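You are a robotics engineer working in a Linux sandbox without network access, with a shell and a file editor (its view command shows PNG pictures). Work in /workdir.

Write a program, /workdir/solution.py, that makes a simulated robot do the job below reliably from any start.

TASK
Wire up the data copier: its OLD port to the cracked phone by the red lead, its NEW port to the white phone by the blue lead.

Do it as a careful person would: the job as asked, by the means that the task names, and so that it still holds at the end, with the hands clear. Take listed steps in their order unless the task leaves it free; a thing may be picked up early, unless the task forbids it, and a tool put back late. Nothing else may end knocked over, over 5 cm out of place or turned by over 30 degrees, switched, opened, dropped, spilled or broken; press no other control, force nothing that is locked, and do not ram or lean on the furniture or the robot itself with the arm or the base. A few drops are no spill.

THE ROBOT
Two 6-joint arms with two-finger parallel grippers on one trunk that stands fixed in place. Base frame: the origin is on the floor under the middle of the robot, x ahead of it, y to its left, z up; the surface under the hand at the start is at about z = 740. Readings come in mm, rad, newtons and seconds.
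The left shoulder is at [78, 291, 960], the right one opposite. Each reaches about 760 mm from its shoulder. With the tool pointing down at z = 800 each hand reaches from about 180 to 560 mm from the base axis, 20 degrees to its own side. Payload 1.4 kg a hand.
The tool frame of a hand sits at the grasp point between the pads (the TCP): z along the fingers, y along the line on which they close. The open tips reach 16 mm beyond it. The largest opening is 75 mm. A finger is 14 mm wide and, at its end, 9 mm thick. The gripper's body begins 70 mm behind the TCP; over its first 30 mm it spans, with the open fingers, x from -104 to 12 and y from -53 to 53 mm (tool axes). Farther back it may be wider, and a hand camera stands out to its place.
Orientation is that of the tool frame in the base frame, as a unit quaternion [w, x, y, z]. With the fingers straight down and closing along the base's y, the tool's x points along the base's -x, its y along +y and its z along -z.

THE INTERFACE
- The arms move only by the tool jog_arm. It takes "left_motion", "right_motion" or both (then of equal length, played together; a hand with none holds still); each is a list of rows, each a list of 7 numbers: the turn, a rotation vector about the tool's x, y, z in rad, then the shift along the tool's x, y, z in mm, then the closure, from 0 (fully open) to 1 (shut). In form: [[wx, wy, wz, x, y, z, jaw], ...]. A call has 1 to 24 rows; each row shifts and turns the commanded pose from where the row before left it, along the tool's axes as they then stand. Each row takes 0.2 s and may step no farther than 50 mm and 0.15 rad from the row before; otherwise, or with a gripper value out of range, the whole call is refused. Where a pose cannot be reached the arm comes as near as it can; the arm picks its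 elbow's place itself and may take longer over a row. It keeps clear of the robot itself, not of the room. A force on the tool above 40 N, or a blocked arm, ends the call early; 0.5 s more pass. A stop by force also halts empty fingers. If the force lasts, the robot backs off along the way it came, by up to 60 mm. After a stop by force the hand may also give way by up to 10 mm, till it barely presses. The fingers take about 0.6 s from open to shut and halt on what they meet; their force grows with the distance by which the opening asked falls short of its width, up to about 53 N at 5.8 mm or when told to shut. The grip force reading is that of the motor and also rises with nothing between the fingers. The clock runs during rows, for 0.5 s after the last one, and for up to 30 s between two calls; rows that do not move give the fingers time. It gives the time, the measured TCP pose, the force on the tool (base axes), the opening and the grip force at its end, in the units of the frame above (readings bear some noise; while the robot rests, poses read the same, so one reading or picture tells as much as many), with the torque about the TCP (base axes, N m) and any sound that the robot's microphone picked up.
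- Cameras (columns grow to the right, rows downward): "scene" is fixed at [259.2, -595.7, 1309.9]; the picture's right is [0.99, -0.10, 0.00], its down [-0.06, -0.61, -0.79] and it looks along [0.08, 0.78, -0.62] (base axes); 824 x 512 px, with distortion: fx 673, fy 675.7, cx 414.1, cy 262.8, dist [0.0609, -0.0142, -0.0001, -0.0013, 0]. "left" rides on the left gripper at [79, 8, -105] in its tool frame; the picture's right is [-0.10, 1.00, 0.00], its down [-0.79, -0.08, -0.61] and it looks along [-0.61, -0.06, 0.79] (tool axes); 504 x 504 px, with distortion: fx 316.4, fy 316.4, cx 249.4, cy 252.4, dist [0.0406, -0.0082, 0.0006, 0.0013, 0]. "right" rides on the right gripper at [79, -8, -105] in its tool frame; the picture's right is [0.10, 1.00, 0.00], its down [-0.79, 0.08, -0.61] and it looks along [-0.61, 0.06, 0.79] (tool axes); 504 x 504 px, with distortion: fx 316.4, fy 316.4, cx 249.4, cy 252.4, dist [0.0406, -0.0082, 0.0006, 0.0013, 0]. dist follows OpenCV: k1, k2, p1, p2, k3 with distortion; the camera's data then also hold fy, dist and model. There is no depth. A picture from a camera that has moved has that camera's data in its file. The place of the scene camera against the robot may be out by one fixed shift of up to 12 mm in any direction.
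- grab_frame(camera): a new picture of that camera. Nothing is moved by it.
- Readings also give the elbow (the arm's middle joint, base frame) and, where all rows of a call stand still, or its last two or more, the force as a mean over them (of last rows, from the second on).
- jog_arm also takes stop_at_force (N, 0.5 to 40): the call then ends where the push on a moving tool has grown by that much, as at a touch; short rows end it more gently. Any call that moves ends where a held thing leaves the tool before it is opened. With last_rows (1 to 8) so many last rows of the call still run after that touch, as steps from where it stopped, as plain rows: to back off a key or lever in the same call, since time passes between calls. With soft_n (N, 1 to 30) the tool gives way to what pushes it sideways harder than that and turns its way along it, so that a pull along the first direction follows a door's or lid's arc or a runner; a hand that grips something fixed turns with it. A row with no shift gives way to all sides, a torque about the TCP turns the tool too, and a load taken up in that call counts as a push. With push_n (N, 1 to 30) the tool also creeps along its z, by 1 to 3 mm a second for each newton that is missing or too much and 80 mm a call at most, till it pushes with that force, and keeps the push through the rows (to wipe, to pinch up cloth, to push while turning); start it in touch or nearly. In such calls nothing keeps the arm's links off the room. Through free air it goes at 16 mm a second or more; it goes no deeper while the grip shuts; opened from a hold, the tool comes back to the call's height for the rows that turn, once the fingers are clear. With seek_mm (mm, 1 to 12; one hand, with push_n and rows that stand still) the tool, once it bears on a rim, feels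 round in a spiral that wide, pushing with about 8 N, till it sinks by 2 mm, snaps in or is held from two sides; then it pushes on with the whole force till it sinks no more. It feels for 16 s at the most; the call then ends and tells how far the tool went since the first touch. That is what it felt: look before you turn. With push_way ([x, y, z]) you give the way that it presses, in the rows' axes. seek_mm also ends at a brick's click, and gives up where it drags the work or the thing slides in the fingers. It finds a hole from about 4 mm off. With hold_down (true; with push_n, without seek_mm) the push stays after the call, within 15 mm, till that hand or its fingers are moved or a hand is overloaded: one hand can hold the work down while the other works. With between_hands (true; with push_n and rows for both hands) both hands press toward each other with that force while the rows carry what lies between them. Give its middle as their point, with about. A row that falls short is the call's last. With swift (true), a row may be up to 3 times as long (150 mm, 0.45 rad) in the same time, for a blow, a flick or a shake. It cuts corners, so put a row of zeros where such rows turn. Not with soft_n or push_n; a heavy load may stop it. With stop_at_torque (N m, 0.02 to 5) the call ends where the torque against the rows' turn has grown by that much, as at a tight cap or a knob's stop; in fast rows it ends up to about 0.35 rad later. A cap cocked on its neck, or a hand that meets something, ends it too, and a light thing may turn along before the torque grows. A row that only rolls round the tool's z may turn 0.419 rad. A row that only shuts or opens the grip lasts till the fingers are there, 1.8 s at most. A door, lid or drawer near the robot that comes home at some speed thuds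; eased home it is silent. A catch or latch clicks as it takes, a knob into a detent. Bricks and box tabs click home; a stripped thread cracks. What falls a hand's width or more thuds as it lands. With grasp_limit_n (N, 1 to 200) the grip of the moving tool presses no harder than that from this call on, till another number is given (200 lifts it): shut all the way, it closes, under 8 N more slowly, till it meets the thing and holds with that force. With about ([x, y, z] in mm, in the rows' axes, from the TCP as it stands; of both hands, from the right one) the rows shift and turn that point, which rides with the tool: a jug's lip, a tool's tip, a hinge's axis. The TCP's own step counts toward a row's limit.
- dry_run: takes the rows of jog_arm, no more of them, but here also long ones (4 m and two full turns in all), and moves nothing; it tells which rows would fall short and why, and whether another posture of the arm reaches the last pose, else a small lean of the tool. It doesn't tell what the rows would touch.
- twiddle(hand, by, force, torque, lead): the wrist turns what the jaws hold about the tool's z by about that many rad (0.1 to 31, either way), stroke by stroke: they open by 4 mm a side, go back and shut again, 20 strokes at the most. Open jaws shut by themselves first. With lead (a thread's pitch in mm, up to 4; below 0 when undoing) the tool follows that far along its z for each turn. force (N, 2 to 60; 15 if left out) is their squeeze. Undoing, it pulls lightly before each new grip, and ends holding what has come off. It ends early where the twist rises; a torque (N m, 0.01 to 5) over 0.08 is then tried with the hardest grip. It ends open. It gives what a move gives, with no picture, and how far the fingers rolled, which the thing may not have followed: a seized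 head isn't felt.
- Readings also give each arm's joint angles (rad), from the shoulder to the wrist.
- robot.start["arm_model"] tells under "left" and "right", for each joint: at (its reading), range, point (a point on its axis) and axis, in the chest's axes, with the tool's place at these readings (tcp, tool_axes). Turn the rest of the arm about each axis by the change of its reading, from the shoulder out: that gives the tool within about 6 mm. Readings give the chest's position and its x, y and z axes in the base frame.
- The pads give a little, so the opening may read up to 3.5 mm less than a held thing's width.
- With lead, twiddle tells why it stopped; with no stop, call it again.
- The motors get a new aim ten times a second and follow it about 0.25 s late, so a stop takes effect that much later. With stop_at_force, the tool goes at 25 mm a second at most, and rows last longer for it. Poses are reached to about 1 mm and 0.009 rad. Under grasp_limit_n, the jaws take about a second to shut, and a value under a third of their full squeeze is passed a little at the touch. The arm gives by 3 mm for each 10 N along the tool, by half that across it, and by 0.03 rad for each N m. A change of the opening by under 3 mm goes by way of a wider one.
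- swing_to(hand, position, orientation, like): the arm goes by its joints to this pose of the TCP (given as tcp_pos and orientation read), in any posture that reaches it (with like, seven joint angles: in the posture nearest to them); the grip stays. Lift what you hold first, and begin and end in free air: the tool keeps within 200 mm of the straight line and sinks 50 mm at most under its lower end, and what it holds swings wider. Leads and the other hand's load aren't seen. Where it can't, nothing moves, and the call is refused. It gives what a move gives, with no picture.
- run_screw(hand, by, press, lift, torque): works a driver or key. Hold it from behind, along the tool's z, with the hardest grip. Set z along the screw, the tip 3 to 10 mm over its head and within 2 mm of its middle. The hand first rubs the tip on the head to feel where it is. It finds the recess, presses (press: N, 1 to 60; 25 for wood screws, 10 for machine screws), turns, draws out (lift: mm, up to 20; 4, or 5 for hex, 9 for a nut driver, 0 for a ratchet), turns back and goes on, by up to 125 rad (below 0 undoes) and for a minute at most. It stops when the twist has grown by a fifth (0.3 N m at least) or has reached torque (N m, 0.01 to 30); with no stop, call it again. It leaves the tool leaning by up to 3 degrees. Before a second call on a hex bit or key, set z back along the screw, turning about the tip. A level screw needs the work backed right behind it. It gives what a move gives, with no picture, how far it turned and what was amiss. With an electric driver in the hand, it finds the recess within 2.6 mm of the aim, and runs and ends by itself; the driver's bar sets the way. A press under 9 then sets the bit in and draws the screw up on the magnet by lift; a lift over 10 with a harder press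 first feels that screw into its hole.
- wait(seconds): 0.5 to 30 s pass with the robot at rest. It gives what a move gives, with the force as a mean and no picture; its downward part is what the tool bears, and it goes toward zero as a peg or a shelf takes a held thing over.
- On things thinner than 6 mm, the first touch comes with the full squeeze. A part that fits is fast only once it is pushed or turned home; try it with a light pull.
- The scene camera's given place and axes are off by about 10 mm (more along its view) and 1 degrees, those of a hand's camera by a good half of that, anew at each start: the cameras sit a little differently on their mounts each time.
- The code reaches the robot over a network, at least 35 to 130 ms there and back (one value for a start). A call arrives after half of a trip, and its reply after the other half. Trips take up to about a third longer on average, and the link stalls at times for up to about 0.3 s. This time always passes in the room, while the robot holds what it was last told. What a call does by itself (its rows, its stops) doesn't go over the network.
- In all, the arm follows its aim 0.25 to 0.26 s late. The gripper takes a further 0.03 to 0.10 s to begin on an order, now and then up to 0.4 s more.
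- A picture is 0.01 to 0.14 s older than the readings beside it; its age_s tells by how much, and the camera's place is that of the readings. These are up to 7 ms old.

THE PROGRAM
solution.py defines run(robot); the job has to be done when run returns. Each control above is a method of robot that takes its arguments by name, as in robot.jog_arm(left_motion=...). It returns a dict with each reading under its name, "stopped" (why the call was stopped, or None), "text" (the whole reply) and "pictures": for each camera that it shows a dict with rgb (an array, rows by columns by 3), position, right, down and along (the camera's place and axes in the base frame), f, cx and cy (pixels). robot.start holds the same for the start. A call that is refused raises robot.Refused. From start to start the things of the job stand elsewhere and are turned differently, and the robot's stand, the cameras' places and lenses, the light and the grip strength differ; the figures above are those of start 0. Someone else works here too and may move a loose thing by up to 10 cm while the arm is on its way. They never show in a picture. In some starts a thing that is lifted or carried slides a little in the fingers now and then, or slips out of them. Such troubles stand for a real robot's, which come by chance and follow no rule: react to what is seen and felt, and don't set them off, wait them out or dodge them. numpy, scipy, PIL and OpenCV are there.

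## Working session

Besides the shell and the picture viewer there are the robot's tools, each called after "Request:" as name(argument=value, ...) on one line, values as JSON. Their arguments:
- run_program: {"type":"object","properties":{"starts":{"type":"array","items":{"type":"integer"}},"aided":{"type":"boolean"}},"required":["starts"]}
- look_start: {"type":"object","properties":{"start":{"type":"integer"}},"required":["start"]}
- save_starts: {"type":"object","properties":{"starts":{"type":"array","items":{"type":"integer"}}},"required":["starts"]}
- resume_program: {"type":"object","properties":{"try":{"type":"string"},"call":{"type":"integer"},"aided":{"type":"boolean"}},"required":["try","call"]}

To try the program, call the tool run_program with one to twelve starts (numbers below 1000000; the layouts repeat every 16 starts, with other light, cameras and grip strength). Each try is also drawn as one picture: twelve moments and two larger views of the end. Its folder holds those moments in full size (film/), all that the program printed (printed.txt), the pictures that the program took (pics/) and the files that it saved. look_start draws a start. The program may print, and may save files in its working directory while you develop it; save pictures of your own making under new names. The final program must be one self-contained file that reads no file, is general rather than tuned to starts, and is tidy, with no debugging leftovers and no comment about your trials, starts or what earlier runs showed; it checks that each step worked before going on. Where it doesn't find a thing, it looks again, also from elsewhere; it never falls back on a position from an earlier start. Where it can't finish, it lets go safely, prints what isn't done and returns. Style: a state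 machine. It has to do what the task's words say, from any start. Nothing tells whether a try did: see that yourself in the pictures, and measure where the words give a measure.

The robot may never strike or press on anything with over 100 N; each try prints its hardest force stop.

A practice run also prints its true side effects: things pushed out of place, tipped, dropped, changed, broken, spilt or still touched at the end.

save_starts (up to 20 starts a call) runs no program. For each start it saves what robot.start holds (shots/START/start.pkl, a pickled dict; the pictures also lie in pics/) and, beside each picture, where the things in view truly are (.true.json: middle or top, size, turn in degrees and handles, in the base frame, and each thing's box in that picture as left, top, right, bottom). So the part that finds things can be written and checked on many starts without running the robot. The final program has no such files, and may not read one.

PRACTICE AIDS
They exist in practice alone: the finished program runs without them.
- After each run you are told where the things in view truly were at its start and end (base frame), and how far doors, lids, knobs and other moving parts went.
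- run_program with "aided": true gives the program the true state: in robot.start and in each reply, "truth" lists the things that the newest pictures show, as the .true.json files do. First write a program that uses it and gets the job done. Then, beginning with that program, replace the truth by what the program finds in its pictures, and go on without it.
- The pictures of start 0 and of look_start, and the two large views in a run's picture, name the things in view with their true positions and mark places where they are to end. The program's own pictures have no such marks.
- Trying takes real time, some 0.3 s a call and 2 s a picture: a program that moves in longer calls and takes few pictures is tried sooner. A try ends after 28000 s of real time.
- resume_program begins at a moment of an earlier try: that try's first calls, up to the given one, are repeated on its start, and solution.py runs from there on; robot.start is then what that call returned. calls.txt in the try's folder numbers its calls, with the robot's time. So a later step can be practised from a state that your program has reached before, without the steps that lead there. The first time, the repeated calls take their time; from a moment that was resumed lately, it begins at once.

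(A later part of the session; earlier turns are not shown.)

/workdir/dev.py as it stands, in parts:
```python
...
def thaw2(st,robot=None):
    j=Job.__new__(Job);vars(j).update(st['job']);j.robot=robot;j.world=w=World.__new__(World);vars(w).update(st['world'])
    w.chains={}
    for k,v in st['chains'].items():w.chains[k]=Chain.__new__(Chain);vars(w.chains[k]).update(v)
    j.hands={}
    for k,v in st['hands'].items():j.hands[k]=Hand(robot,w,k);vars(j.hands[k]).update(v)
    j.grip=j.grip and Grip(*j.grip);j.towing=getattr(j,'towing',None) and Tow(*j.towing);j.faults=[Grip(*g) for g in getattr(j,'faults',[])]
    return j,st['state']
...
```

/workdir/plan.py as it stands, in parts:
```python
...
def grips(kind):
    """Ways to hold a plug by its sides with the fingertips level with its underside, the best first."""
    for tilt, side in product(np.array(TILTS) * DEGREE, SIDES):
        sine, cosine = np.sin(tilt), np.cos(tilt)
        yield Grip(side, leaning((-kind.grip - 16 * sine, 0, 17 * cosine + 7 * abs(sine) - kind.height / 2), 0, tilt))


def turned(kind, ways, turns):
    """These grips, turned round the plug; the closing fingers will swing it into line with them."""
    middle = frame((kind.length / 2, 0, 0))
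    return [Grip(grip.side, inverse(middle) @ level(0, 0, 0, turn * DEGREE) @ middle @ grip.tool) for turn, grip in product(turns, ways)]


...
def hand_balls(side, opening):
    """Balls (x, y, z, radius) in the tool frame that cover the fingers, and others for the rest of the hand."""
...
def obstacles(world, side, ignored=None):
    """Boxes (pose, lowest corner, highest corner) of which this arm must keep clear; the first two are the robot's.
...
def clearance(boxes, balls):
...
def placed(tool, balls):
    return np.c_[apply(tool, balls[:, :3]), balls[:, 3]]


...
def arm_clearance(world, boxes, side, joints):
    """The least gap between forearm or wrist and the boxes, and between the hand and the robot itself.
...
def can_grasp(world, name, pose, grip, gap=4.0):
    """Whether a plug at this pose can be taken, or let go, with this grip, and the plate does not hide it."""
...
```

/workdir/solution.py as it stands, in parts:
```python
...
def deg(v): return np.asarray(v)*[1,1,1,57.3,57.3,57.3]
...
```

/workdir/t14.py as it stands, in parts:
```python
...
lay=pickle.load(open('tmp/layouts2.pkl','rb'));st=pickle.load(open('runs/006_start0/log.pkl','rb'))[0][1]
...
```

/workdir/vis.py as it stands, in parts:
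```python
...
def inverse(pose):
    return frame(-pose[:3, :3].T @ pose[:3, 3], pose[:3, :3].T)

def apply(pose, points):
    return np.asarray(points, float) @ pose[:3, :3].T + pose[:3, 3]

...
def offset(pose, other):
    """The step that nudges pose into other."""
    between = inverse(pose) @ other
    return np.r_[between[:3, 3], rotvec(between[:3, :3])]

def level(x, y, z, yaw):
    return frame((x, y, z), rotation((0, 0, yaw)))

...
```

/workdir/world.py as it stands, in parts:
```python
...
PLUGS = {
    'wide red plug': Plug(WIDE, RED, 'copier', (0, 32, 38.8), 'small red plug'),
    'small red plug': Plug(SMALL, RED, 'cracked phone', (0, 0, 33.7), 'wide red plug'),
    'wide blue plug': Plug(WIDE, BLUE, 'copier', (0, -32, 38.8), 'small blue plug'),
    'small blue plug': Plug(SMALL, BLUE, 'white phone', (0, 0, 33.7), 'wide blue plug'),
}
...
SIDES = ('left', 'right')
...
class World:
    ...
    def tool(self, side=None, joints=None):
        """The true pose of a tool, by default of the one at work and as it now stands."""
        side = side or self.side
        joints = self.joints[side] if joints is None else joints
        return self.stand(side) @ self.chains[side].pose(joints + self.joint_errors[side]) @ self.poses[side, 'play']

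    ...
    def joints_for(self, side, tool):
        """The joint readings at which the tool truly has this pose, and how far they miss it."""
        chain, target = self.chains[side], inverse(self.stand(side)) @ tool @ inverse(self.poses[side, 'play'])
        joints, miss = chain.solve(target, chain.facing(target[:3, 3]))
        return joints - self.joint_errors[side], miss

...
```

```bash
cd /workdir; cat vis.py; cat ev.sh seg.sh tr.py st1.py off.py pic.py t32.py t13.py t14.py t34.py
```

```text
import numpy as np, cv2
from scipy.spatial import ConvexHull
from scipy.spatial.transform import Rotation as Rot

TABLE_Z = 740.0
DEGREE = np.pi / 180
TABLE_COLOUR = np.array([99, 131, 106], np.float32)  # pictures are balanced so that the green table looks like this

def rotation(vector):
    return cv2.Rodrigues(np.asarray(vector, float))[0]

def rotvec(matrix):
    return Rot.from_matrix(matrix).as_rotvec()

def frame(position=(0, 0, 0), axes=np.eye(3)):
    pose = np.eye(4)
    pose[:3, :3], pose[:3, 3] = axes, position
    return pose

def axes_from(rows):
    """The rotation whose x, y and z axes are nearest to these three vectors."""
    return Rot.from_matrix(np.array(rows, float).T).as_matrix()

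def inverse(pose):
    return frame(-pose[:3, :3].T @ pose[:3, 3], pose[:3, :3].T)

def apply(pose, points):
    return np.asarray(points, float) @ pose[:3, :3].T + pose[:3, 3]

def nudge(pose, step):
    """The pose shifted by step[:3] and turned by step[3:], both in its own axes."""
    return pose @ frame(step[:3], rotation(step[3:]))

def offset(pose, other):
    """The step that nudges pose into other."""
    between = inverse(pose) @ other
    return np.r_[between[:3, 3], rotvec(between[:3, :3])]

def level(x, y, z, yaw):
    return frame((x, y, z), rotation((0, 0, yaw)))

def yaw_of(pose):
    return float(np.arctan2(pose[1, 0], pose[0, 0]))

TABLE, UNKNOWN, METAL, BLACK, SCREEN, WHITE, RED, BLUE, FINGER, IGNORE = range(10)

def contrast_table():
    """For each pair of finishes, the mix of R, G and B that is higher on the first."""
    mix = np.zeros((10, 10, 3))
    def rule(firsts, seconds, weights):
        for a in firsts:
            for b in seconds:
                mix[a, b], mix[b, a] = weights, np.negative(weights)
    grey = (1 / 3, 1 / 3, 1 / 3)
    rule([WHITE, METAL], [BLACK, FINGER], grey)
    rule([WHITE], [SCREEN], grey)
    rule([UNKNOWN], [FINGER], grey)
    rule([TABLE], [METAL, WHITE, SCREEN], (-0.8, 1.3, -0.5))
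    rule([TABLE], [BLACK, FINGER], (-0.5, 1.2, -0.2))
    rule([RED], [TABLE, UNKNOWN, METAL, BLACK, SCREEN, WHITE, FINGER, BLUE], (0.6, -0.4, -0.2))
    rule([BLUE], [TABLE, UNKNOWN, METAL, BLACK, SCREEN, WHITE, FINGER], (-0.4, -0.35, 0.75))
    return mix

CONTRAST = contrast_table()

def box(xs, ys, zs, corner=0.0, bevel=0.0, upright=2):
    """Vertices of a box, its edges along one axis rounded by corner, the others by bevel."""
    spans = np.sort(np.array([xs, ys, zs], float), axis=1)
    a, b = [axis for axis in range(3) if axis != upright]
    arc = np.linspace(0, np.pi / 2, 4 if corner > 3 else 3 if corner else 1)
    levels = [(bevel, 0), (0.29 * bevel, 0.29 * bevel), (0, bevel)] if bevel else [(0, 0)]
    points = []
    for inset, drop in levels:
        for height in (spans[upright, 0] + drop, spans[upright, 1] - drop):
            for i, j in ((0, 0), (0, 1), (1, 0), (1, 1)):
                for angle in arc:
                    point = np.full(3, height)
                    point[a] = spans[a, i] + (1 - 2 * i) * (corner - (corner - inset) * np.cos(angle))
                    point[b] = spans[b, j] + (1 - 2 * j) * (corner - (corner - inset) * np.sin(angle))
                    points.append(point)
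    return np.array(points)

class Solid:
    def __init__(self, vertices, finish, weight=1.0):
        self.vertices, self.finish, self.weight = np.asarray(vertices, float), finish, weight
        self.planes = np.unique(ConvexHull(self.vertices).equations.round(5), axis=0)

class Picture:
    def __init__(self, shot):
        lens = np.array([[shot['f'], 0, shot['cx']], [0, shot.get('fy', shot['f']), shot['cy']], [0, 0, 1.]])
        self.focal, self.centre = lens[[0, 1], [0, 1]], lens[:2, 2]
        self.size = np.array(shot['rgb'].shape[1::-1])
        maps = cv2.initUndistortRectifyMap(lens, np.asarray(shot.get('dist', [0] * 5), float), None, lens, tuple(self.size), cv2.CV_32FC1)
        self.rgb = cv2.remap(np.asarray(shot['rgb'], np.float32), *maps, cv2.INTER_CUBIC, borderMode=cv2.BORDER_REPLICATE)
        self.rgb = cv2.GaussianBlur(self.rgb, (0, 0), 0.6)
        red, green, blue = cv2.split(self.rgb)
        table = (green > 1.12 * red) & (green > 1.05 * blue) & (green > 25)
        if table.mean() > 0.03:
            self.rgb *= TABLE_COLOUR / np.median(self.rgb[table], axis=0)
        self.told = frame(shot['position'], axes_from([shot['right'], shot['down'], shot['along']]))
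        red, green, blue = cv2.split(self.rgb)
        self.masks = {RED: (red > 1.65 * green + 8) & (red > 1.65 * blue + 8), BLUE: (blue > 1.5 * red + 8) & (blue > 1.22 * green + 6)}
    def project(self, points):
        return points[:, :2] / points[:, 2:] * self.focal + self.centre
    def rays(self, pixels):
        pixels = np.asarray(pixels, float).reshape(-1, 2)
        return np.c_[(pixels - self.centre) / self.focal, np.ones(len(pixels))]
    def sample(self, pixels):
        pixels = pixels.astype(np.float32)
        return cv2.remap(self.rgb, pixels[..., 0], pixels[..., 1], cv2.INTER_LINEAR, borderMode=cv2.BORDER_REPLICATE)

def cast(picture, camera, things, pixels):
    """What each pixel shows: the index of the thing and of its solid, its finish and its depth."""
    rays = picture.rays(pixels)
    sink = -(rays @ camera[2, :3])
    depth = np.where(sink > 0.02, (camera[2, 3] - TABLE_Z + 0.3) / np.maximum(sink, 0.02), 1e5)
    finish = np.where(depth < 1e5, TABLE, UNKNOWN)
    owner = np.full((len(rays), 2), -1)
    for t, (solids, pose) in enumerate(things):
        to_thing = inverse(pose) @ camera
        to_camera, ways = inverse(to_thing), rays @ to_thing[:3, :3].T
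        for s, solid in enumerate(solids):
            corners = apply(to_camera, solid.vertices)
            near = np.arange(len(rays))
            if corners[:, 2].max() < 1: continue
            if corners[:, 2].min() > 1:
                outline = picture.project(corners)
                near = np.flatnonzero(((pixels >= outline.min(0)) & (pixels <= outline.max(0))).all(1))
            slope = ways[near] @ solid.planes[:, :3].T
            reach = -(solid.planes[:, :3] @ to_thing[:3, 3] + solid.planes[:, 3]) / np.where(slope == 0, 1e-9, slope)
            enter, leave = np.where(slope < 0, reach, 0).max(1), np.where(slope >= 0, reach, 1e6).min(1)
            hit = (enter <= leave) & (enter < depth[near])
            depth[near[hit]], finish[near[hit]], owner[near[hit]] = enter[hit], solid.finish, (t, s)
    return owner, finish, depth

def outline_points(picture, camera, things, wanted, spacing=3.0):
    """Points on the visible outlines of the wanted things, with the contrast that each should show."""
    found = []
    for t in wanted:
        solids, pose = things[t]
        to_camera = inverse(camera) @ pose
        for s, solid in enumerate(solids):
            corners = apply(to_camera, solid.vertices)
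            if not solid.weight or corners[:, 2].min() < 15:
                continue
            flat = picture.project(corners)
            ring = cv2.convexHull(flat.astype(np.float32), returnPoints=False).ravel()
            after = np.roll(ring, -1)
            sides = flat[after] - flat[ring]
            lengths = np.maximum(np.linalg.norm(sides, axis=1), 1e-6)
            ends = np.cumsum(lengths)
            marks = np.arange(spacing / 2, min(ends[-1], 4000), spacing)
            k = np.searchsorted(ends, marks)
            share = 1 - (ends[k] - marks) / lengths[k]
            z0, z1 = corners[ring[k], 2], corners[after[k], 2]
            share = (share * z0 / (share * z0 + (1 - share) * z1))[:, None]
            local = solid.vertices[ring[k]] * (1 - share) + solid.vertices[after[k]] * share
            normal = np.c_[sides[k, 1], -sides[k, 0]] / lengths[k, None]
            found.append(np.c_[local, picture.project(apply(to_camera, local)), normal, np.tile([t, s, solid.weight], (len(k), 1)), ring[k], after[k], share])
    found = np.vstack(found) if found else np.zeros((0, 13))
    found = found[((found[:, 3:5] > 4) & (found[:, 3:5] < picture.size - 5)).all(1)]
    pixel, normal, n = found[:, 3:5], found[:, 5:7], len(found)
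    along = normal[:, ::-1] * (1, -1)
    probes = [pixel - 0.3 * normal, pixel + 0.3 * normal, pixel + 0.3 * normal + 1.5 * along, pixel + 0.3 * normal - 1.5 * along, pixel + 3 * normal, pixel - 3 * normal]
    owner, finish, depth = cast(picture, camera, things, np.vstack(probes))
    owner, finish, depth = owner.reshape(6, n, 2), finish.reshape(6, n), depth.reshape(6, n)
    finish[(finish == TABLE) & (depth > depth[0] + 260)] = UNKNOWN
    mix = CONTRAST[finish[0], finish[1]]
    keep = (owner[0] == found[:, 7:9]).all(1) & mix.any(1) & (finish[2] == finish[1]) & (finish[3] == finish[1])
    keep &= ~((owner[1:, :, 0] != owner[0, :, 0]) & (owner[1:, :, 0] >= 0) & (depth[1:] < depth[0] - 3)).any(0)
    for colour, mask in picture.masks.items():
        stray = cv2.dilate(mask.astype(np.uint8), np.ones((5, 5), np.uint8))[pixel[:, 1].round().astype(int), pixel[:, 0].round().astype(int)] > 0
        keep &= ~stray | (finish == colour).any(0)
    found[(finish[4] != finish[1]) | (finish[5] != finish[0]), 9] *= 0.4
    found = found[keep]
    return dict(local=found[:, :3], pixel=found[:, 3:5], normal=found[:, 5:7], thing=found[:, 7].astype(int), solid=found[:, 8].astype(int), weight=found[:, 9], mix=mix[keep], bary=found[:, 10:13])

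def find_edges(picture, points, reach):
    """For each outline point, how far along its normal the edge lies, and how sure that is."""
    steps = np.arange(-reach - 1, reach + 1.01, 0.5)
    normal = points['normal']
    line = points['pixel'][:, None] + steps[None, :, None] * normal[:, None]
    along = (normal[:, ::-1] * (1, -1))[:, None]
    colours = (picture.sample(line) + picture.sample(line + along) + picture.sample(line - along)) / 3
    profile = np.einsum('nkc,nc->nk', colours, points['mix'])
    fall, steps = profile[:, :-2] - profile[:, 2:], steps[1:-1]
    peak = (fall[:, 1:-1] >= fall[:, :-2]) & (fall[:, 1:-1] > fall[:, 2:])
    score = np.where(peak, np.clip(fall[:, 1:-1], 0, 25), 0) * np.exp(-(steps[1:-1] / reach) ** 2)
    k, n = score.argmax(1) + 1, np.arange(len(fall))
    before, top, after = fall[n, k - 1], fall[n, k], fall[n, k + 1]
    shift = steps[k] + 0.25 * (before - after) / np.minimum(before - 2 * top + after, -1e-6)
    sure = np.where(score.max(1) > 0, np.clip((top - 2.0) / 6.0, 0, 1), 0)
    return np.where(sure > 0, shift, 0), sure

def edge_slopes(picture, points_in_camera, normal):
    """How the edge's place along its normal changes as the point moves in the camera's axes."""
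    x, y, z = points_in_camera.T
    n = normal * picture.focal
    return np.c_[n[:, 0] / z, n[:, 1] / z, -(n[:, 0] * x + n[:, 1] * y) / z ** 2]

def best_shift(picture, points, reach):
    """The shift in the picture at which the outline fits best."""
    smooth = cv2.GaussianBlur(picture.rgb, (0, 0), 1.2)
    gx, gy = cv2.Sobel(smooth, -1, 1, 0, scale=0.125), cv2.Sobel(smooth, -1, 0, 1, scale=0.125)
    r = int(reach)
    gx, gy = [cv2.copyMakeBorder(g, r, r, r, r, cv2.BORDER_CONSTANT) for g in (gx, gy)]
    total = np.zeros((2 * r + 1, 2 * r + 1), np.float32)
    for (u, v), (nx, ny), mix in zip(points['pixel'].round().astype(int), points['normal'].astype(np.float32), points['mix'].astype(np.float32)):
        window = np.s_[v:v + 2 * r + 1, u:u + 2 * r + 1]
        dx, dy = gx[window] @ mix, gy[window] @ mix
        total += np.clip(-(dx * nx + dy * ny) - np.abs(dx * ny - dy * nx), 0, 5)
    v, u = np.unravel_index(total.argmax(), total.shape)
    return np.array([u - r, v - r])
#!/bin/bash
# key events of a run
for d in runs/$1$([[ $1 == *start* ]] || echo "*"); do echo "== $d"; grep -E "${2:-SETBACK|STATE (tow|set_down|recover|draw|inspect)|grip |!!|plate|home|slid|surprise|not reg|END|lay at|tow to}" $d/dev.txt | grep -v "STATE tow" | cut -c1-150 | sed -E 's/np.float64//g'; done
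seg () 
{ 
    awk -v a=$2 -v b=$3 '{c=substr($1,2)+0} c>=a&&c<=b' runs/$1/dev.txt | sed -E 's/np.float64//g' | cut -c1-150
}
from t14 import *
import glob,sys,os
for d in sorted(glob.glob(f'runs/{sys.argv[1]}'+('' if 'start' in sys.argv[1] else '*'))):
    s=int(d.split('start')[1]);O=level(*lay[s%16]['O'],740,-np.pi/4)
    log=pickle.load(open(d+'/log.pkl','rb'));last={};out=[]
    for i,(n,r) in enumerate(log):
        for t in r.get('truth',[]):
            if t['name'].endswith(os.environ.get('C','blue')+' plug'):
                v=(*apply(inverse(O),t['centre']),(t.get('yaw',0)+135+180)%360-180);l=last.get(t['name'])
                if l is None or max(abs(a-b) for a,b in zip(v,l))>float(os.environ.get('D',14)): out.append(f"{t['name'][0]}{i}:{v[0]:.0f},{v[1]:.0f},{v[2]:.0f},{v[3]:.0f}");last[t['name']]=v
    print(s,' '.join(out))
# estimated pitch of the held plug against the truth
import glob,re,sys,numpy as np
for d in sorted(sum([glob.glob(f'runs/{a}_*') for a in sys.argv[1:]],[])):
    cur=None;rows=[]
    def flush():
        if rows:
            r=np.array(rows);e=r[:,0]-(90-r[:,1])*-1
            print(d[5:],cur,' '.join(f'{a:.0f}' for a in e[:22]),'| sc',' '.join(f'{100*a:.0f}' for a in r[:22,2]))
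    for l in open(d+'/dev.txt'):
        m=re.search(r'grip (\w+) (\w+) plug (\w+) tilt (\S+) turn (\S+)',l)
        if m:flush();rows=[];cur=f'{m[1][0]}{m[2][0]} {m[3][0]}{m[4]}/{m[5]}'
        m=re.search(r'tip \[(.*?)\] H \[.*?\] \S+ \S+ (\S+) F \[.*?\] (\d+)',l)
        if m and cur[0]=='s':
            v=list(map(float,m[1].split()))
            if abs(v[5])<20:rows.append((v[4],float(m[3]),float(m[2])))
    flush()
import glob,sys
from solution import *
def replay(run,right_first=True):
    """Yields (picture index, world, picture) with the camera registered, for a logged run."""
    L=pickle.load(open(glob.glob(f'/workdir/runs/{run}*')[0]+'/log.pkl','rb'));st=L[0][1];w=World(st);k=0
    for s in SIDES[::-1]:
        w.side=s;p=Picture(st['pictures'][s]);sight_hand(w,p)
        if right_first:
            register(w,p);sight_devices(w,p);yield 0,w,p
    for n,r in L[1:]:
        if n=='jog_arm':w.follow('left' if 'left_motion' in r['args'] else 'right',r)
        if n=='grab_frame':
            k+=1;s=r['args']['camera']
            if s=='scene':continue
            w.side=s;p=Picture(r['pictures'][s]);register(w,p)
            if not all(d in w.poses for d in DEVICES):sight_devices(w,p)
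            yield k,w,p
def draw(p,sc=1):
    im=p.rgb[:,:,::-1].clip(0,255).astype(np.uint8).copy();im=cv2.resize(im,None,fx=sc,fy=sc)
    pts,e,sure=trace.last
    for (u,v),a,b in zip(pts['pixel'],e,sure):cv2.circle(im,(int(sc*(u+.5)),int(sc*(v+.5))),1,(0,255,0) if abs(a)<1 and b>.3 else (0,0,255),-1)
    return im
LY=pickle.load(open('tmp/layouts2.pkl','rb'))
def at(run,call):
    """World (from the last state snapshot, following the joints and registering) and picture at this grab_frame call."""
    d=f'/workdir/runs/{run}';L=pickle.load(open(d+'/log.pkl','rb'));S=pickle.load(open(d+'/states.pkl','rb'))
    c0=max(c for c in S if c<call);j,_=thaw2(S[c0]);w=j.world
    for i in range(c0+1,call+1):
        n,r=L[i]
        if n=='jog_arm':w.follow('left' if 'left_motion' in r['args'] else 'right',r)
        if n=='grab_frame':
            w.side=r['args']['camera'];p=Picture(r['pictures'][w.side])
            if i<call:register(w,p)
    return j,w,p
import sys,pickle,cv2,numpy as np,glob
# pic.py RUN:call ... -> tmp/a.png (picture taken at or before that call); env CROP, SC
import os
crop=eval(os.environ.get('CROP','(0,0,504,504)'));sc=float(os.environ.get('SC',.8));cols=int(os.environ.get('COLS',4));ims=[]
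for a in sys.argv[1:]:
    run,cs=a.split(':');L=pickle.load(open(f'/workdir/runs/{run}/log.pkl','rb'))
    for c in map(int,cs.split(',')):
        while L[c][0]!='grab_frame':c-=1
        im=list(L[c][1]['pictures'].values())[0]['rgb'][crop[1]:crop[3],crop[0]:crop[2],::-1];im=cv2.resize(im,None,fx=sc,fy=sc,interpolation=cv2.INTER_CUBIC if sc>1 else cv2.INTER_AREA)
        cv2.putText(im,f'{run[9:]}:{c}',(5,16),0,.5,(0,255,255),1);ims.append(im)
cols=min(cols,len(ims))
while len(ims)%cols:ims.append(0*ims[0])
cv2.imwrite('/workdir/tmp/a.png',np.vstack([np.hstack(ims[i:i+cols]) for i in range(0,len(ims),cols)]))
# top view (copier frame) of pictures of a run, back-projected on the table
from off import *
import sys
ims=[]
for a in sys.argv[1:]:
    run,c=a.split(':');j,w,p=at(run,int(c));register(w,p)
    g=np.stack([*np.mgrid[100:-301:-1,300:-301:-1].astype(float),np.full((401,601),2.)],-1)
    px=p.project(apply(inverse(w.camera())@w.poses['copier'],g.reshape(-1,3))).reshape(401,601,2).astype(np.float32)
    im=cv2.remap(p.rgb,px,None,cv2.INTER_LINEAR)[:,:,::-1].clip(0,255).astype(np.uint8).copy()
    for x in range(0,401,50):cv2.line(im,(0,x),(600,x),(90,90,90),1);cv2.putText(im,str(100-x),(0,x),0,.35,(0,255,255))
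    for y in range(0,601,50):cv2.line(im,(y,0),(y,400),(90,90,90),1);cv2.putText(im,str(300-y),(y,398),0,.35,(0,255,255))
    ims.append(im)
while len(ims)%2:ims.append(0*ims[0])
cv2.imwrite('tmp/a.png',np.vstack([np.hstack(ims[i:i+2]) for i in range(0,len(ims),2)]))
from t14 import *
import time,sys
def gs(g):
    if g is None:return 'none'
    T=g.tool;return f"{g.side[0]}{round(np.degrees(np.arcsin(-T[2,0])))}"+(f"/{round(np.degrees(np.arctan2(-T[0,1],T[1,1])))}" if T[1,1]<.99 else '')
def cf(w,P):return apply(inverse(w.poses['copier']),P[:3,3])[:2].round()
for s in map(int,sys.argv[1:]):
    w=mk(s);t0=time.time();out=[]
    for n,p in PLUGS.items():
        x,y,a=lay[s][n];w.poses[n]=level(x,y,744,a*DEGREE)@frame(((p.kind.length+8-p.kind.shell_length)/2,0,0))
    for n in ('wide red plug','small red plug','small blue plug','wide blue plug'):
        e,g,T=plan_take(w,n,[],[]);out.append(e[0]+':'+gs(g)+('' if g is None or can_insert(w,e,g) else '*'))
        if T:
            w.poses[PLUGS[e].partner]=T.arrival;out[-1]+=f' tow {cf(w,T.goal)}{cf(w,T.arrival)}'
            if e!=n:
                e,g,T=plan_take(w,n,[],[]);out.append(e[0]+':'+gs(g)+('' if g is None or can_insert(w,e,g) else '*'))
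        w.poses[n]=w.port(n);w.seated.add(n)
    print(s,' | '.join(out),round(time.time()-t0,1),flush=True)
from solution import *
lay=pickle.load(open('tmp/layouts2.pkl','rb'));st=pickle.load(open('runs/006_start0/log.pkl','rb'))[0][1]
def mk(s):
    w=World(st);w.side='left';w.joints['right']=np.array([-1.6, 0.35, 1.2, 1.3, 1.57, 0.0]);O=level(*lay[s]['O'],740,-np.pi/4)
    for n,y in zip(DEVICES,(0,185,-185)):w.poses[n]=O@frame((0,y,0))
    return w
if __name__=='__main__':
  print(mk(0).chains['right'].limits.round(2).T)
  for s in (6,8,2,13):
    w=mk(s);n='small blue plug';print(s,w.port(n)[:3,3])
    for g in grips(SMALL):
        if g.side=='left':
            w.joints['right']=np.array([-1.6, 0.35, 1.2, 1.3, 1.57, 0.0]);continue
        home=w.port(n)@g.tool;before=w.port(n)@frame((-24,0,0))@g.tool
        B=obstacles(w,g.side,n);o=[]
        for T in (home,before,raised(home,40)):
            q,m=w.joints_for(g.side,T);lo,hi=w.chains[g.side].limits.T
            o.append(f"hc {hand_clearance(B,T,28):5.1f} ac {arm_clearance(w,B,g.side,q):5.1f} sp {np.minimum(q-lo,hi-q).min():5.2f} m{m:.0f}")
        print('  ',round(np.degrees(np.arcsin(-g.tool[2,0]))),' | '.join(o),np.array2string(q,precision=2))
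from t14 import *
import sys
def gs(g):
    T=g.tool;return f"{g.side[0]}{round(np.degrees(np.arcsin(-T[2,0])))}"
s=int(sys.argv[1]);n=sys.argv[2]+' blue plug';w=mk(s)
for m in ('wide red plug','small red plug'):w.poses[m]=w.port(m);w.seated.add(m)
D=direct_grips(w,n);print(s,n,[gs(g) for g in D]);k=PLUGS[n].kind
ys=range(60,-221,-20);print('     ',' '.join(f'{y:5d}' for y in ys))
for x in range(-20,-181,-20):
    row=[]
    for y in ys:
        row.append(''.join('#' if any(can_grasp(w,n,w.poses['copier']@level(x,y,4,a*DEGREE),g) for g in D) else '.' for a in (-45,-20,0,20,45)))
    print(f'{x:5d}',*row,flush=True)
```

```bash
cd /workdir; cat > t35.py <<'E'
from t14 import *
for s in range(16):
    O=level(*lay[s]['O'],740,-np.pi/4);o=[]
    for n in PLUGS:
        x,y,a=lay[s][n];p=apply(inverse(O),(x,y,744));o.append(f"{n[0]}{n.split()[1][0]}({p[0]:5.0f},{p[1]:5.0f},{(a+45+180)%360-180:4.0f})")
    print(f'{s:2d}',np.round(lay[s]['O']),' '.join(o))
E
python3 t35.py; python3 t13.py 0 1 2 3 4 5 6 7 8 9 10 11 12 13 14 15
```

```text
 0 [445. -91.] wr( -120,   49, -16) sr(  -57,  189, -34) wb(  -64,  -53, -41) sb( -148, -183, -23)
 1 [ 445. -162.] wr(  -67,  145, -22) sr(   10,  278, -40) wb( -130,   23,   6) sb(  -93, -128,  24)
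 2 [ 409. -128.] wr(  -53,   78,  12) sr(  -64,  233,  -6) wb( -173,   30,  -2) sb( -158, -123,  16)
 3 [ 444. -162.] wr(  -58,   79,   5) sr(  -48,  234, -13) wb(  -56,  -97,  -1) sb(  -37, -251,  17)
 4 [ 409. -127.] wr(  -91,   -6,   9) sr(  -95,  149,  -9) wb( -117, -105,  12) sb(  -63, -251,  30)
 5 [ 410. -126.] wr( -128,   93, -25) sr(  -44,  222, -43) wb(  -41,  -35, -43) sb( -130, -162, -25)
 6 [ 373. -233.] wr(  -55,  102,  13) sr(  -68,  257,  -5) wb(  -94,  -15,  -1) sb(  -76, -169,  17)
 7 [ 480. -197.] wr(  -50,  119,   2) sr(  -33,  273, -16) wb( -187,   -7,  11) sb( -136, -154,  29)
 8 [ 374. -162.] wr(  -47,  132,  -8) sr(   -4,  281, -26) wb( -139,  -53,  20) sb(  -65, -189,  38)
 9 [ 480. -127.] wr(  -55,  106,  42) sr( -141,  234,  24) wb( -161,   -9,  23) sb(  -81, -141,  41)
10 [480. -56.] wr( -159,   96, -30) sr(  -63,  218, -48) wb( -108,  -74, -13) sb( -121, -228,   5)
11 [480. -56.] wr(  -66,   35,   6) sr(  -60,  190, -12) wb(  -50, -105, -25) sb(  -95, -253,  -7)
12 [445. -91.] wr( -127,  102, -25) sr(  -43,  231, -43) wb( -174,   -7,  32) sb(  -75, -126,  50)
13 [ 409. -126.] wr(  -39,  114,   2) sr(  -24,  268, -16) wb(  -80,   13, -13) sb(  -94, -141,   5)
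14 [482. -58.] wr( -119,    2,  10) sr( -124,  157,  -8) wb(  -81,  -72,   2) sb(  -54, -225,  20)
15 [ 409. -128.] wr(  -74,    3,  10) sr(  -80,  157,  -8) wb(  -72,  -58,   2) sb(  -47, -211,  20)
0 w:l34 | s:l28 | w:l34 tow [  2. 175.][-110. -120.] | s:r8 | w:l34 33.0
1 w:l34 | s:l46/25* | s:r8 | w:l34 25.2
2 w:l34 | s:l28 | w:l34 tow [-70. 269.][-130.  -40.] | s:r8 | w:l34 24.4
3 w:l34 | s:l34 | w:l34 tow [-137.  143.][ -50. -160.] | s:r22 | w:l34 28.5
4 w:l34 | s:l28 | w:l15/-25* tow [-46. 195.][ -50. -120.] | s:r8 | w:r-8* 54.6
5 w:l34 | s:l28 | w:l34/20 tow [-82. 234.][-110.  -80.] | s:r4 | w:l34/20 26.9
6 w:l34 | s:l34 | w:l34 tow [-206.  280.][-110.  -20.] | s:r8 | w:l34 20.0
7 w:r34 | s:l46/20* | s:r4 | w:r34 9.4
8 w:l34 | s:l28 | w:l-8* tow [-212.  278.][-110.  -20.] | s:r8 | w:l-8* 66.7
9 w:l34 | s:l40 | s:r28 | w:l34 13.1
10 w:l34 | s:l34/20* | s:r-8* | w:l34 21.7
11 w:l34 | s:l34 | s:r15/-20* | w:l34 8.2
12 w:l34 | s:l34 | s:r15 | w:l34/-20 8.5
13 w:l34 | s:l28 | s:r4/-20* tow [ 115. -340.][-30. -60.] | w:l34 22.9
14 w:l34 | s:l34 | s:l28/-20* | w:l34 10.5
15 w:l34 | s:l28 | w:l34 tow [-106.  190.][ -50. -120.] | s:r8 | w:l34 20.5
```

```bash
cd /workdir; ls runs | tail -30; ls runs/024_start6; python3 tr.py 024; python3 tr.py 023
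```

```text
011_start3
012_start3
013_start3
014_start14
014_start9
015_start9
016_start13
018_start6
019_start14
019_start9
020_start14
020_start9
021_start1
021_start12
021_start13
021_start3
021_start7
022_start0
022_start12
022_start13
022_start2
023_start13
023_start2
023_start4
023_start6
024_start15
024_start4
024_start5
024_start6
024_start8
calls.txt
dev.txt
film
film.png
log.pkl
pics
printed.txt
solution.py
states.pkl
15 w0:-72,-58,4,2 s0:-47,-211,4,20 w109:-72,-60,25,2 w111:-123,175,69,44 s111:-80,-103,5,-30 w113:-146,48,23,25 s113:-78,-106,4,29 w117:-139,42,7,25 w135:-139,43,4,7 s135:-78,-106,4,12 s136:-79,-108,28,12 w138:-133,41,4,42 s138:-33,-186,50,0 s142:-28,-183,34,0 w188:-136,38,31,46 w190:-27,-36,122,0 w191:-37,-32,55,0 w195:-35,-31,39,0 w203:-38,-29,56,0 w208:-33,-32,40,0 w218:-19,-31,39,-1
4 w0:-117,-105,4,12 s0:-63,-251,4,30 w118:-109,-106,5,-11 w119:-106,-107,39,-11 w121:-45,183,85,21 s121:-84,-85,5,-49 w124:-168,52,24,2 s124:-86,-80,4,20 w128:-171,50,6,2 s143:-84,-80,4,-3 s144:-84,-82,26,-3 s146:-67,-139,27,-25 s149:-67,-140,12,-25 w151:-164,61,4,20 s151:-74,-139,4,-3 s168:-76,-136,4,-20 s169:-76,-141,29,-19 w171:-154,57,4,60 s171:-33,-187,47,-1 s175:-27,-185,32,0 w229:-142,52,28,61 w231:-26,-30,66,0 w235:-31,-31,40,-1 w249:-14,-31,38,-1
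5 w0:-41,-35,4,-43 s0:-130,-162,4,-25 w113:-33,-44,33,-44 w115:22,173,99,44 s115:-92,-104,6,-68 w116:17,176,72,44 w118:-175,50,22,0 s118:-90,-107,4,8 w122:-176,48,5,0 s140:-91,-103,5,-8 s141:-92,-105,29,-8 w143:-164,50,4,59 s143:-31,-186,50,-1 s147:-26,-186,34,0 w205:-162,45,27,64 w207:-35,-32,57,0 w211:-31,-33,40,0 w219:-14,-32,37,0
6 w0:-94,-15,4,-1 s0:-76,-169,4,17 w112:-94,-16,30,-1 w114:-215,237,74,42 s114:-144,-26,5,-24 s115:-148,-12,5,-18 w117:-180,129,25,0 s117:-151,-11,4,19 w121:-178,126,5,0 s137:-151,-11,32,20 w139:-154,68,4,66 s139:-31,-183,52,0 s143:-29,-184,33,0 w169:-147,88,4,-52 s169:-137,-25,11,-24 s189:-146,-20,30,-10 w191:-92,107,4,81 s191:56,-167,79,-33 w192:-42,-11,4,76 s192:81,-302,77,-45 w194:-38,-2,4,5 s194:-26,-185,54,-1 s198:-26,-185,34,0
8 w0:-139,-53,4,20 s0:-65,-189,4,38 w168:-139,-51,33,20 w170:-213,223,78,42 s170:-142,-41,5,-25 w171:-229,244,78,44 s171:-155,-9,5,-16 w173:-217,-152,-693,-97 s173:-382,19,-714,159 s373:-396,26,-714,158 s585:-410,33,-714,156
13 w0:-80,13,4,-13 s0:-94,-141,4,5 s101:-94,-141,5,-18 s102:-93,-139,33,-18 w104:-44,-37,4,68 s104:46,-337,74,-44 w106:-39,-35,4,-7 s106:-29,-185,53,0 s110:-28,-185,35,0 s122:-13,-185,34,0 w151:-41,-33,29,-10 w153:-34,-30,62,0 w157:-34,-33,34,-1 w163:-18,-32,39,0
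2 w0:-173,30,5,-2 s0:-158,-123,4,16 w101:-175,32,26,-2 w103:-152,243,73,44 s103:-154,-46,5,-40 w105:-180,131,24,0 s105:-156,-43,4,0 w109:-178,129,5,0 s129:-156,-46,31,2 w131:-158,68,4,68 s131:-33,-182,52,0 s135:-26,-182,35,0 w179:-154,59,25,66 w181:-35,-32,57,0 w185:-30,-32,42,0 w195:-15,-31,39,0
4 w0:-117,-105,4,12 s0:-63,-251,4,30 w105:-121,-104,29,12 w107:-132,174,66,44 s107:-97,-108,5,-32 w109:-137,18,25,-45 s109:-104,-94,4,3 w113:-135,19,5,-45 s129:-107,-93,20,3 s131:-71,-99,21,-25 s135:-72,-101,4,-25 w136:-125,26,4,-27 s136:-83,-100,4,7 s160:-86,-98,4,-18 s161:-88,-98,33,-18 w163:-62,28,5,86 s163:21,-290,71,-106 w164:-53,14,4,83 s164:18,-305,71,-114 w166:-40,43,4,-12 s166:-71,-139,27,-26 s168:-72,-140,10,-25 s191:-74,-141,27,-23 w193:-40,34,4,22 s193:-32,-186,49,0 s197:-27,-184,34,0
6 w0:-94,-15,4,-1 s0:-76,-169,4,17 w115:-96,-16,24,-2 w117:3,202,71,44 s117:-52,-91,4,-52 w120:-74,-30,27,0 s120:-43,-97,4,57 w124:-74,-30,5,0 w180:-77,-28,23,-4 w182:-36,-32,56,-2 w188:-29,-31,37,-1 w194:-14,-31,39,0
```

```bash
cd /workdir; . seg.sh; seg 024_start15 176 240 | grep -v "rock" | cut -c1-140
```

```text
c176 p80 travel right (1, (61.8)) err [ 1.  -0.5  0.6  0.2  0.1  0.2]
c177 p80 travel left (1, (59.2)) err [ 2.4  0.9 -1.1 -0.4  0.3 -0.3]
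c178 p81  patch [230. 152.] [('wide blue plug', 0.93)]
c178 p81     wide blue plug [342.2  -3.1 744.5] [ 1.2  0.2 -0.5] (344.0, -6.0, 744.0, 1.0, 90)
c178 p81 STATE grasp wide blue plug
c179 p81 travel left (1, (1.9)) err [1.  2.  0.6 0.2 0.  0.2]
c180 p82   miss [-1.1  0.9 53.1] (6, 422, 0.92) 0.91
c180 p82     wide blue plug [343.   -3.6 744.2] [ 1.1 -1.  -0.3] (344.0, -6.0, 744.0, 1.0, 90)
c182 p83   miss [ 0.1  1.5 29.5] (6, 356, 0.95) 0.92
c182 p83     wide blue plug [342.8  -3.4 744.4] [ 0.8 -0.2 -0.5] (344.0, -6.0, 744.0, 1.0, 90)
c184 p84   miss [ 1.6 -2.9 12.7] (6, 341, 0.98) 0.94
c184 p84     wide blue plug [343.2  -3.4 744.5] [ 0.9 -0.2  0.7] (344.0, -6.0, 744.0, 1.0, 90)
c186 p85   miss [-0.9 -1.   0.5] (6, 331, 0.98) 0.94
c186 p85     wide blue plug [344.2  -3.6 744.4] [ 0.7 -0.8  0.4] (344.0, -6.0, 744.0, 1.0, 90)
c187 p85   width 15.4
c189 p86    tip [-117.4   88.4   -8.    -0.1    0.3   46. ] H [-13.9  33.6] 46.6 0.98 0.83 F [ 1. -1. -2.] 90
c189 p86 STATE tow wide blue plug
c189 p86 STATE carry wide blue plug
c191 p86 travel left (13, (1.2)) err [ 0.9  0.5  1.4 -0.3 -0.   0.1]
c192 p87    tip [-10.3  -1.5  15.8   0.2   0.1  -0.1] H [-13.8  33.7] 46.6 0.91 0.88 F [0. 1. 1.] 91
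c194 p88    tip [-9.9  0.4  3.9  0.3  0.5  0. ] H [-13.8  33.7] 46.6 0.91 0.9 F [-3.  1.  1.] 90
c196 p89    tip [-7.3  0.8  0.   0.2  0.1  0.1] H [-13.9  33.6] 46.6 0.89 0.85 F [-2.  1.  1.] 91
c198 p90    tip [-0.2 -0.1  3.3 -0.1 -0.5  0. ] H [-13.8  33.7] 46.6 0.9 0.9 F [ 2. -0. -1.] 91
c198 p90 STATE enter wide blue plug
c200 p91    tip [ 3.7 -0.4  6.5 -0.1 -1.3 -0.1] H [-13.8  33.6] 46.6 0.9 0.9 F [-5.  1.  1.] 92
c200 p91 SETBACK the tip did not find the port
c200 p91 STATE recover wide blue plug
c200 p91 STATE draw_out wide blue plug
c202 p92    tip [-8.8  2.1 -5.9 -0.   0.7  0.1] H [-14.2  33.8] 46.8 0.94 0.74 F [-3.  0.  1.] 90
c203 p92 STATE tow wide blue plug
c203 p92 STATE carry wide blue plug
c204 p92 travel left (1, (1.9)) err [ 0.9  0.9 -0.3 -0.3  0.3  0.1]
c205 p93    tip [-11.7   3.2  16.4   0.3   0.3   0.3] H [-13.8  33.8] 46.7 0.89 0.84 F [-2.  1. -0.] 90
c207 p94    tip [-8.9  0.3  6.6  0.3  0.4  0.1] H [-13.8  33.7] 46.6 0.92 0.9 F [-1.  0.  0.] 90
c209 p95    tip [-6.  -0.7  0.7  0.3  0.  -0. ] H [-13.9  33.6] 46.6 0.9 0.9 F [-1. -0.  1.] 91
c211 p96    tip [-3.8 -0.8 -0.2 -0.2 -0.1 -0.1] H [-13.8  33.6] 46.6 0.9 0.85 F [-1. -0.  1.] 91
c211 p96 STATE enter wide blue plug
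c213 p97    tip [ 3.8 -0.5  5.1 -0.2 -1.  -0.1] H [-13.9  33.6] 46.6 0.9 0.9 F [-5.  0.  2.] 92
c215 p98    tip [ 3.7 -0.5  3.3 -0.4 -0.8 -0.3] H [-13.8  33.6] 46.6 0.9 0.9 F [-6. -0.  1.] 92
c217 p99    tip [ 5.5 -0.6  0.3 -0.5 -1.  -0.3] H [-13.8  34.2] 46.8 0.93 0.9 F [-2. -0.  1.] 90
c219 p100    tip [ 8.6 -0.1  0.4 -0.3 -2.  -0.4] H [-13.8  34.4] 46.9 0.93 0.9 F [-1. -0. -0.] 91
c219 p100 STATE seat wide blue plug
c220 p100   !!  snap
c221 p101    tip [13.3 -0.1  0.7  0.1 -0.8 -0.3] H [-13.6  34.7] 47.0 0.88 0.87 F [ 2. -0. -3.] 88
c223 p102    tip [13.3 -0.1  0.4 -0.1  0.4 -0.4] H [-13.6  34.7] 47.0 0.9 0.9 F [-3. -1.  2.] 87
c223 p102 STATE release wide blue plug
c225 p103    tip [13.3  0.1  0.5 -0.   0.2 -0.1] H [-13.6  34.7] 47.0 0.9 0.87 F [-3. -1.  1.] 88
c228 p104   home wide blue plug 0.94 [ 0.7 -0.1  0.1 -0.3  0.4 -0.2]
c228 p104 STATE choose wide blue plug
c228 p104 STATE inspect wide blue plug
c229 p104 travel left (1, (8.6)) err [-4.2 -1.  -6.5 -0.5 -0.2  0. ]
c230 p105   home wide red plug 0.93 [-0.  -0.1  0.  -0.2  0.   0. ]
c231 p105 travel left (1, (13.7)) err [-6.3 -1.9 -7.4 -0.4 -0.4  0.2]
c232 p106   home small red plug 0.93 [-0.3 -0.   0.1  0.1 -0.6 -0.2]
c233 p106 travel left (1, (10.8)) err [ 0.9  1.2 -0.8  0.   0.5  0.3]
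c234 p107   home wide blue plug 0.93 [ 0.5 -0.2  0.  -0.1 -0.1  0.2]
c235 p107 travel left (1, (0.2)) err [-2.9  1.2 -5.2 -0.5 -0.2  0. ]
c236 p108   home small blue plug 0.94 [-0.5 -0.2  0.3  0.3 -0.2  1.1]
c236 p108 STATE withdraw wide blue plug
c237 p108 travel left (1, (24.7)) err [3.1 1.1 0.7 0.  0.2 0.1]
c237 p108 STATE report wide blue plug
c237 p108 END t 442.9 cpu 144.81
```

```bash
cd /workdir; cat > st2.py <<'E'
# misses of the grasp servo
import glob,re,sys,numpy as np
for d in sorted(sum([glob.glob(f'runs/{a}_*') for a in sys.argv[1:]],[])):
    cur=None;rows=[]
    def flush():
        if len(rows)>int(__import__('os').environ.get('N',0)):print(d[5:],cur,' '.join(f'({a:.1f} {b:.1f} {c:.1f})' for a,b,c in rows[1:]))
    for l in open(d+'/dev.txt'):
        m=re.search(r'grip (\w+) (\w+) plug (\w+) tilt (\S+) turn (\S+)',l)
        if m:flush();rows=[];cur=f'{m[1][0]}{m[2][0]} {m[3][0]}{m[4]}/{m[5]}'
        m=re.search(r'miss \[(.*?)\]',l)
        if m:rows.append(list(map(float,m[1].split())))
    flush()
E
python3 st2.py 024
```

```text
024_start15 wr l34/0 (-0.5 -0.6 30.9) (-1.4 -0.4 12.6) (-1.2 -0.5 0.1)
024_start15 sr l28/0 (-0.7 0.9 32.1) (-0.9 0.1 11.3) (0.8 0.9 0.1)
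024_start15 wb l34/0 (-1.5 1.6 30.4) (0.1 2.5 9.5) (-1.5 2.9 0.1)
024_start15 sb r8/-20 (0.6 0.8 31.2) (-0.5 0.3 12.2) (-0.2 0.1 0.0)
024_start15 wb l46/0 (0.1 1.5 29.5) (1.6 -2.9 12.7) (-0.9 -1.0 0.5)
024_start4 wr l34/0 (0.9 0.1 35.8) (-0.0 -0.6 6.1) (-0.5 -0.9 0.7)
024_start4 sr l28/0 (-3.0 0.8 28.5) (-1.6 2.2 11.8) (1.4 2.1 0.8)
024_start4 wb l22/-25 (-0.3 2.0 30.4) (0.8 1.9 11.2) (2.1 -0.5 0.4) (2.2 -0.6 0.3) (1.7 -0.3 0.3)
024_start4 sb l28/-25 (5.4 -0.8 32.6) (0.0 2.1 13.0) (-1.0 -0.5 0.6)
024_start4 sb r8/-20 (-0.3 -1.0 29.6) (0.7 0.4 11.6) (0.6 1.0 -0.6)
024_start4 wb l34/0 (1.3 -4.3 32.8) (-0.2 1.0 13.7) (-1.9 3.7 0.8) (-1.4 3.5 0.9)
024_start5 wr l34/0 (0.4 1.0 30.9) (-0.4 -0.7 12.3) (-0.1 0.2 0.1)
024_start5 sr l28/0 (0.2 -1.4 28.8) (0.5 0.3 12.8) (0.1 -0.1 0.1)
024_start5 wb l34/0 (1.3 0.1 33.3) (-1.5 0.2 9.6) (-2.7 -0.8 0.7) (-2.0 0.0 0.8) (-2.3 0.0 0.9) (-1.9 0.1 0.7) (-2.1 -0.0 0.8) (1.0 2.6 1.1)
024_start5 sb r15/-20 (0.8 -0.0 29.6) (1.1 0.1 13.5) (1.2 0.4 -0.3)
024_start5 wb r34/0 (0.5 0.3 30.2) (-1.5 -1.4 11.4) (-1.9 -1.2 0.5) (-2.0 -1.1 0.8) (-2.4 -1.1 1.0) (-2.5 -1.2 0.9) (2.3 2.8 3.9) (6.2 5.0 0.7)
024_start5 wb r28/0 (1.5 1.3 35.3) (-1.6 -0.9 12.3) (1.0 0.5 0.2)
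024_start6 wr l34/0 (2.1 0.2 35.1) (-1.2 1.1 12.4) (-1.8 0.2 0.6)
024_start6 sr l28/0 (0.0 -0.7 27.8) (-0.8 -0.5 12.1) (0.6 -0.9 0.1)
024_start6 wb r28/0 (-0.6 0.3 30.0) (-0.4 -0.3 12.0) (-0.3 1.1 -0.1)
024_start6 sb r0/0 (-1.1 -1.2 33.9) (0.4 1.1 7.5) (-0.5 0.1 -0.9)
024_start6 sb r8/0 (1.9 -0.6 28.6) (1.0 0.3 12.8) (1.2 -0.3 -0.8)
024_start8 wr l34/0 (2.0 0.3 30.2) (-1.9 -0.1 12.6) (-2.5 0.1 0.3) (2.4 1.8 1.6) (-0.8 0.4 0.5)
024_start8 wr l46/-20 (-0.3 -0.0 36.9) (-2.3 -3.1 9.9) (-0.1 -0.1 -4.2) (-0.6 0.1 -4.6) (-0.2 0.2 7.6) (0.6 0.2 2.3) (-3.3 0.2 -0.3) (1.8 -0.0 4.1)
024_start8 wr l34/0 (0.6 0.5 30.6) (-3.0 -1.6 9.8) (0.2 -2.1 0.4)
024_start8 sr l46/-20 (2.2 -0.4 38.8) (-0.6 -0.1 11.5) (-1.1 0.6 0.8)
024_start8 wb l-8/0 (-1.3 -2.9 32.9) (-0.5 3.5 8.5) (1.0 2.9 -0.5)
```

```bash
cd /workdir; C=red python3 tr.py 024; ./ev.sh 024_start8 | head -40; cat > t36.py <<'E'
# why grips fail at a saved state: RUN call name
from off import *
import sys
run,call=sys.argv[1],int(sys.argv[2]);S=pickle.load(open(f'runs/{run}/states.pkl','rb'));c=min(k for k in S if k>=call);j,st=thaw2(S[c]);w=j.world
n=sys.argv[3]+' plug';P=w.poses[n];k=PLUGS[n].kind;print(c,st,deg(offset(w.poses['copier'],P)),w.seated)
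if len(sys.argv)>4:w.seated.add(sys.argv[4]+' plug')
for side in SIDES:
  for g0 in grips(k):
    if g0.side!=side:continue
    o=[]
    for t,g in zip((0,-25,25,180),turned(k,[g0],(0,-25,25,180))):
        T=P@g.tool;B=obstacles(w,side,n);q,m=w.joints_for(side,T);lo,hi=w.chains[side].limits.T
        f,b=(placed(T,x) for x in hand_balls(side,36));cs=[clearance([x],np.vstack([f,b])) for x in B]
        o.append(f"h{min(cs):4.0f}#{np.argmin(cs):<2d} a{arm_clearance(w,B,side,q):4.0f} s{min((q-lo).min(),(hi-q).min(),(q[2]-.2)/3):5.2f}{'OK' if can_grasp(w,n,P,g) else '  '}" if m<.5 else 'far'.ljust(22))
    if any('far' not in x for x in o):print(side[0],f"{round(np.degrees(np.arcsin(-g0.tool[2,0]))):3d}",' | '.join(o))
E
```

```text
15 w0:-74,3,4,10 s0:-80,157,4,-8 w21:-74,4,22,11 w23:-33,33,53,1 w27:-29,33,38,0 w39:-15,33,39,-1 s59:-81,163,26,-17 s61:-34,188,52,-1 s65:-26,186,33,0
4 w0:-91,-6,4,9 s0:-95,149,4,-9 w21:-96,-7,24,8 w23:-35,33,53,-1 w33:-18,33,39,0 s55:-96,150,22,-20 s57:-31,180,50,-1 s61:-31,185,34,0 s93:-14,186,35,0
5 w0:-128,93,4,-25 s0:-44,222,4,-43 w21:-129,92,32,-25 w23:-33,37,60,0 s23:-39,217,5,-1 w27:-29,31,41,0 w35:-14,31,39,0 s55:-42,217,20,3 s57:-31,184,51,0 s61:-28,185,27,0 s81:-14,185,34,0
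6 w0:-55,102,4,13 s0:-68,257,4,-5 w23:-35,36,52,0 s23:-65,251,4,19 w37:-21,33,38,-2 s61:-65,248,33,24 s63:-29,191,60,1 s67:-24,185,37,0
8 w0:-47,132,4,-8 s0:-4,281,4,-26 w25:-49,131,26,-8 w27:-35,34,56,-1 s27:-12,250,5,19 w31:-31,32,37,0 w45:-14,33,39,0 w91:-35,34,34,0 w93:-33,30,61,0 s93:-20,235,4,11 w98:-32,32,41,0 w108:-14,32,40,0 s127:-15,234,5,-8 s130:-34,186,50,0 s134:-26,185,33,0
== runs/024_start8
c3 p1 plate 32.4 0.88 [ 376.6 -173.5] [ 372.7 -156.4]
c7 p3   grip wide red plug left tilt 34 turn 0 tow False [-33. 130.   8. 275.]
c45 p20   !!  snap
c53 p24   home wide red plug 0.94 [ 0.3 -0.1  0.1 -0.1  0.1 -0.1]
c55 p25   grip wide red plug left tilt 46 turn -20 tow True [  0.  32.   1. 253.]
c73 p34 SETBACK the hand does not get to the plug
c73 p34 STATE recover wide red plug
c79 p36   grip wide red plug left tilt 34 turn 0 tow False [  0.  32.   0. 253.]
c88 p40 STATE draw_out wide red plug
c91 p41   !!  pop
c108 p49   !!  snap
c116 p53   home wide red plug 0.94 [ 0.3 -0.   0.1 -0.1  0.1  0.1]
c118 p54   grip small red plug left tilt 46 turn -20 tow False [ -7. 236.  -0.  32.]
c129 p59   slid [ 4.2  0.   2.5  0.1 -3.8 -0.1]
c146 p67   !!  snap
c154 p71   home small red plug 0.94 [ 0.6  0.   0.3 -0.  -1.2 -0.1]
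c158 p73   grip wide blue plug left tilt -8 turn 0 tow True [-126.  -49.  -55. -181.]
c169 p78   tow to [-223.6  253.6   75.1 -109.9  -40.2    4. ]
c172 p79 STATE set_down wide blue plug
c172 p79 SETBACK there is no place to lay the plug
c172 p79 STATE recover wide blue plug
c172 p79 STATE set_down wide blue plug
c172 p79 SETBACK there is no place to lay the plug
c172 p79 STATE recover wide blue plug
c172 p79 STATE set_down wide blue plug
c172 p79 SETBACK there is no place to lay the plug
c172 p79 STATE recover wide blue plug
c172 p79 STATE set_down wide blue plug
c172 p79 SETBACK there is no place to lay the plug
c172 p79 STATE recover wide blue plug
c172 p79 STATE set_down wide blue plug
c172 p79 SETBACK there is no place to lay the plug
c172 p79 STATE recover wide blue plug
c173 p79   !!  thud, thud
c214 p99 SETBACK neither end of the lead can be taken
c214 p99 STATE recover small blue plug
c256 p119 SETBACK neither end of the lead can be taken
c256 p119 STATE recover small blue plug
c298 p139 SETBACK neither end of the lead can be taken
```

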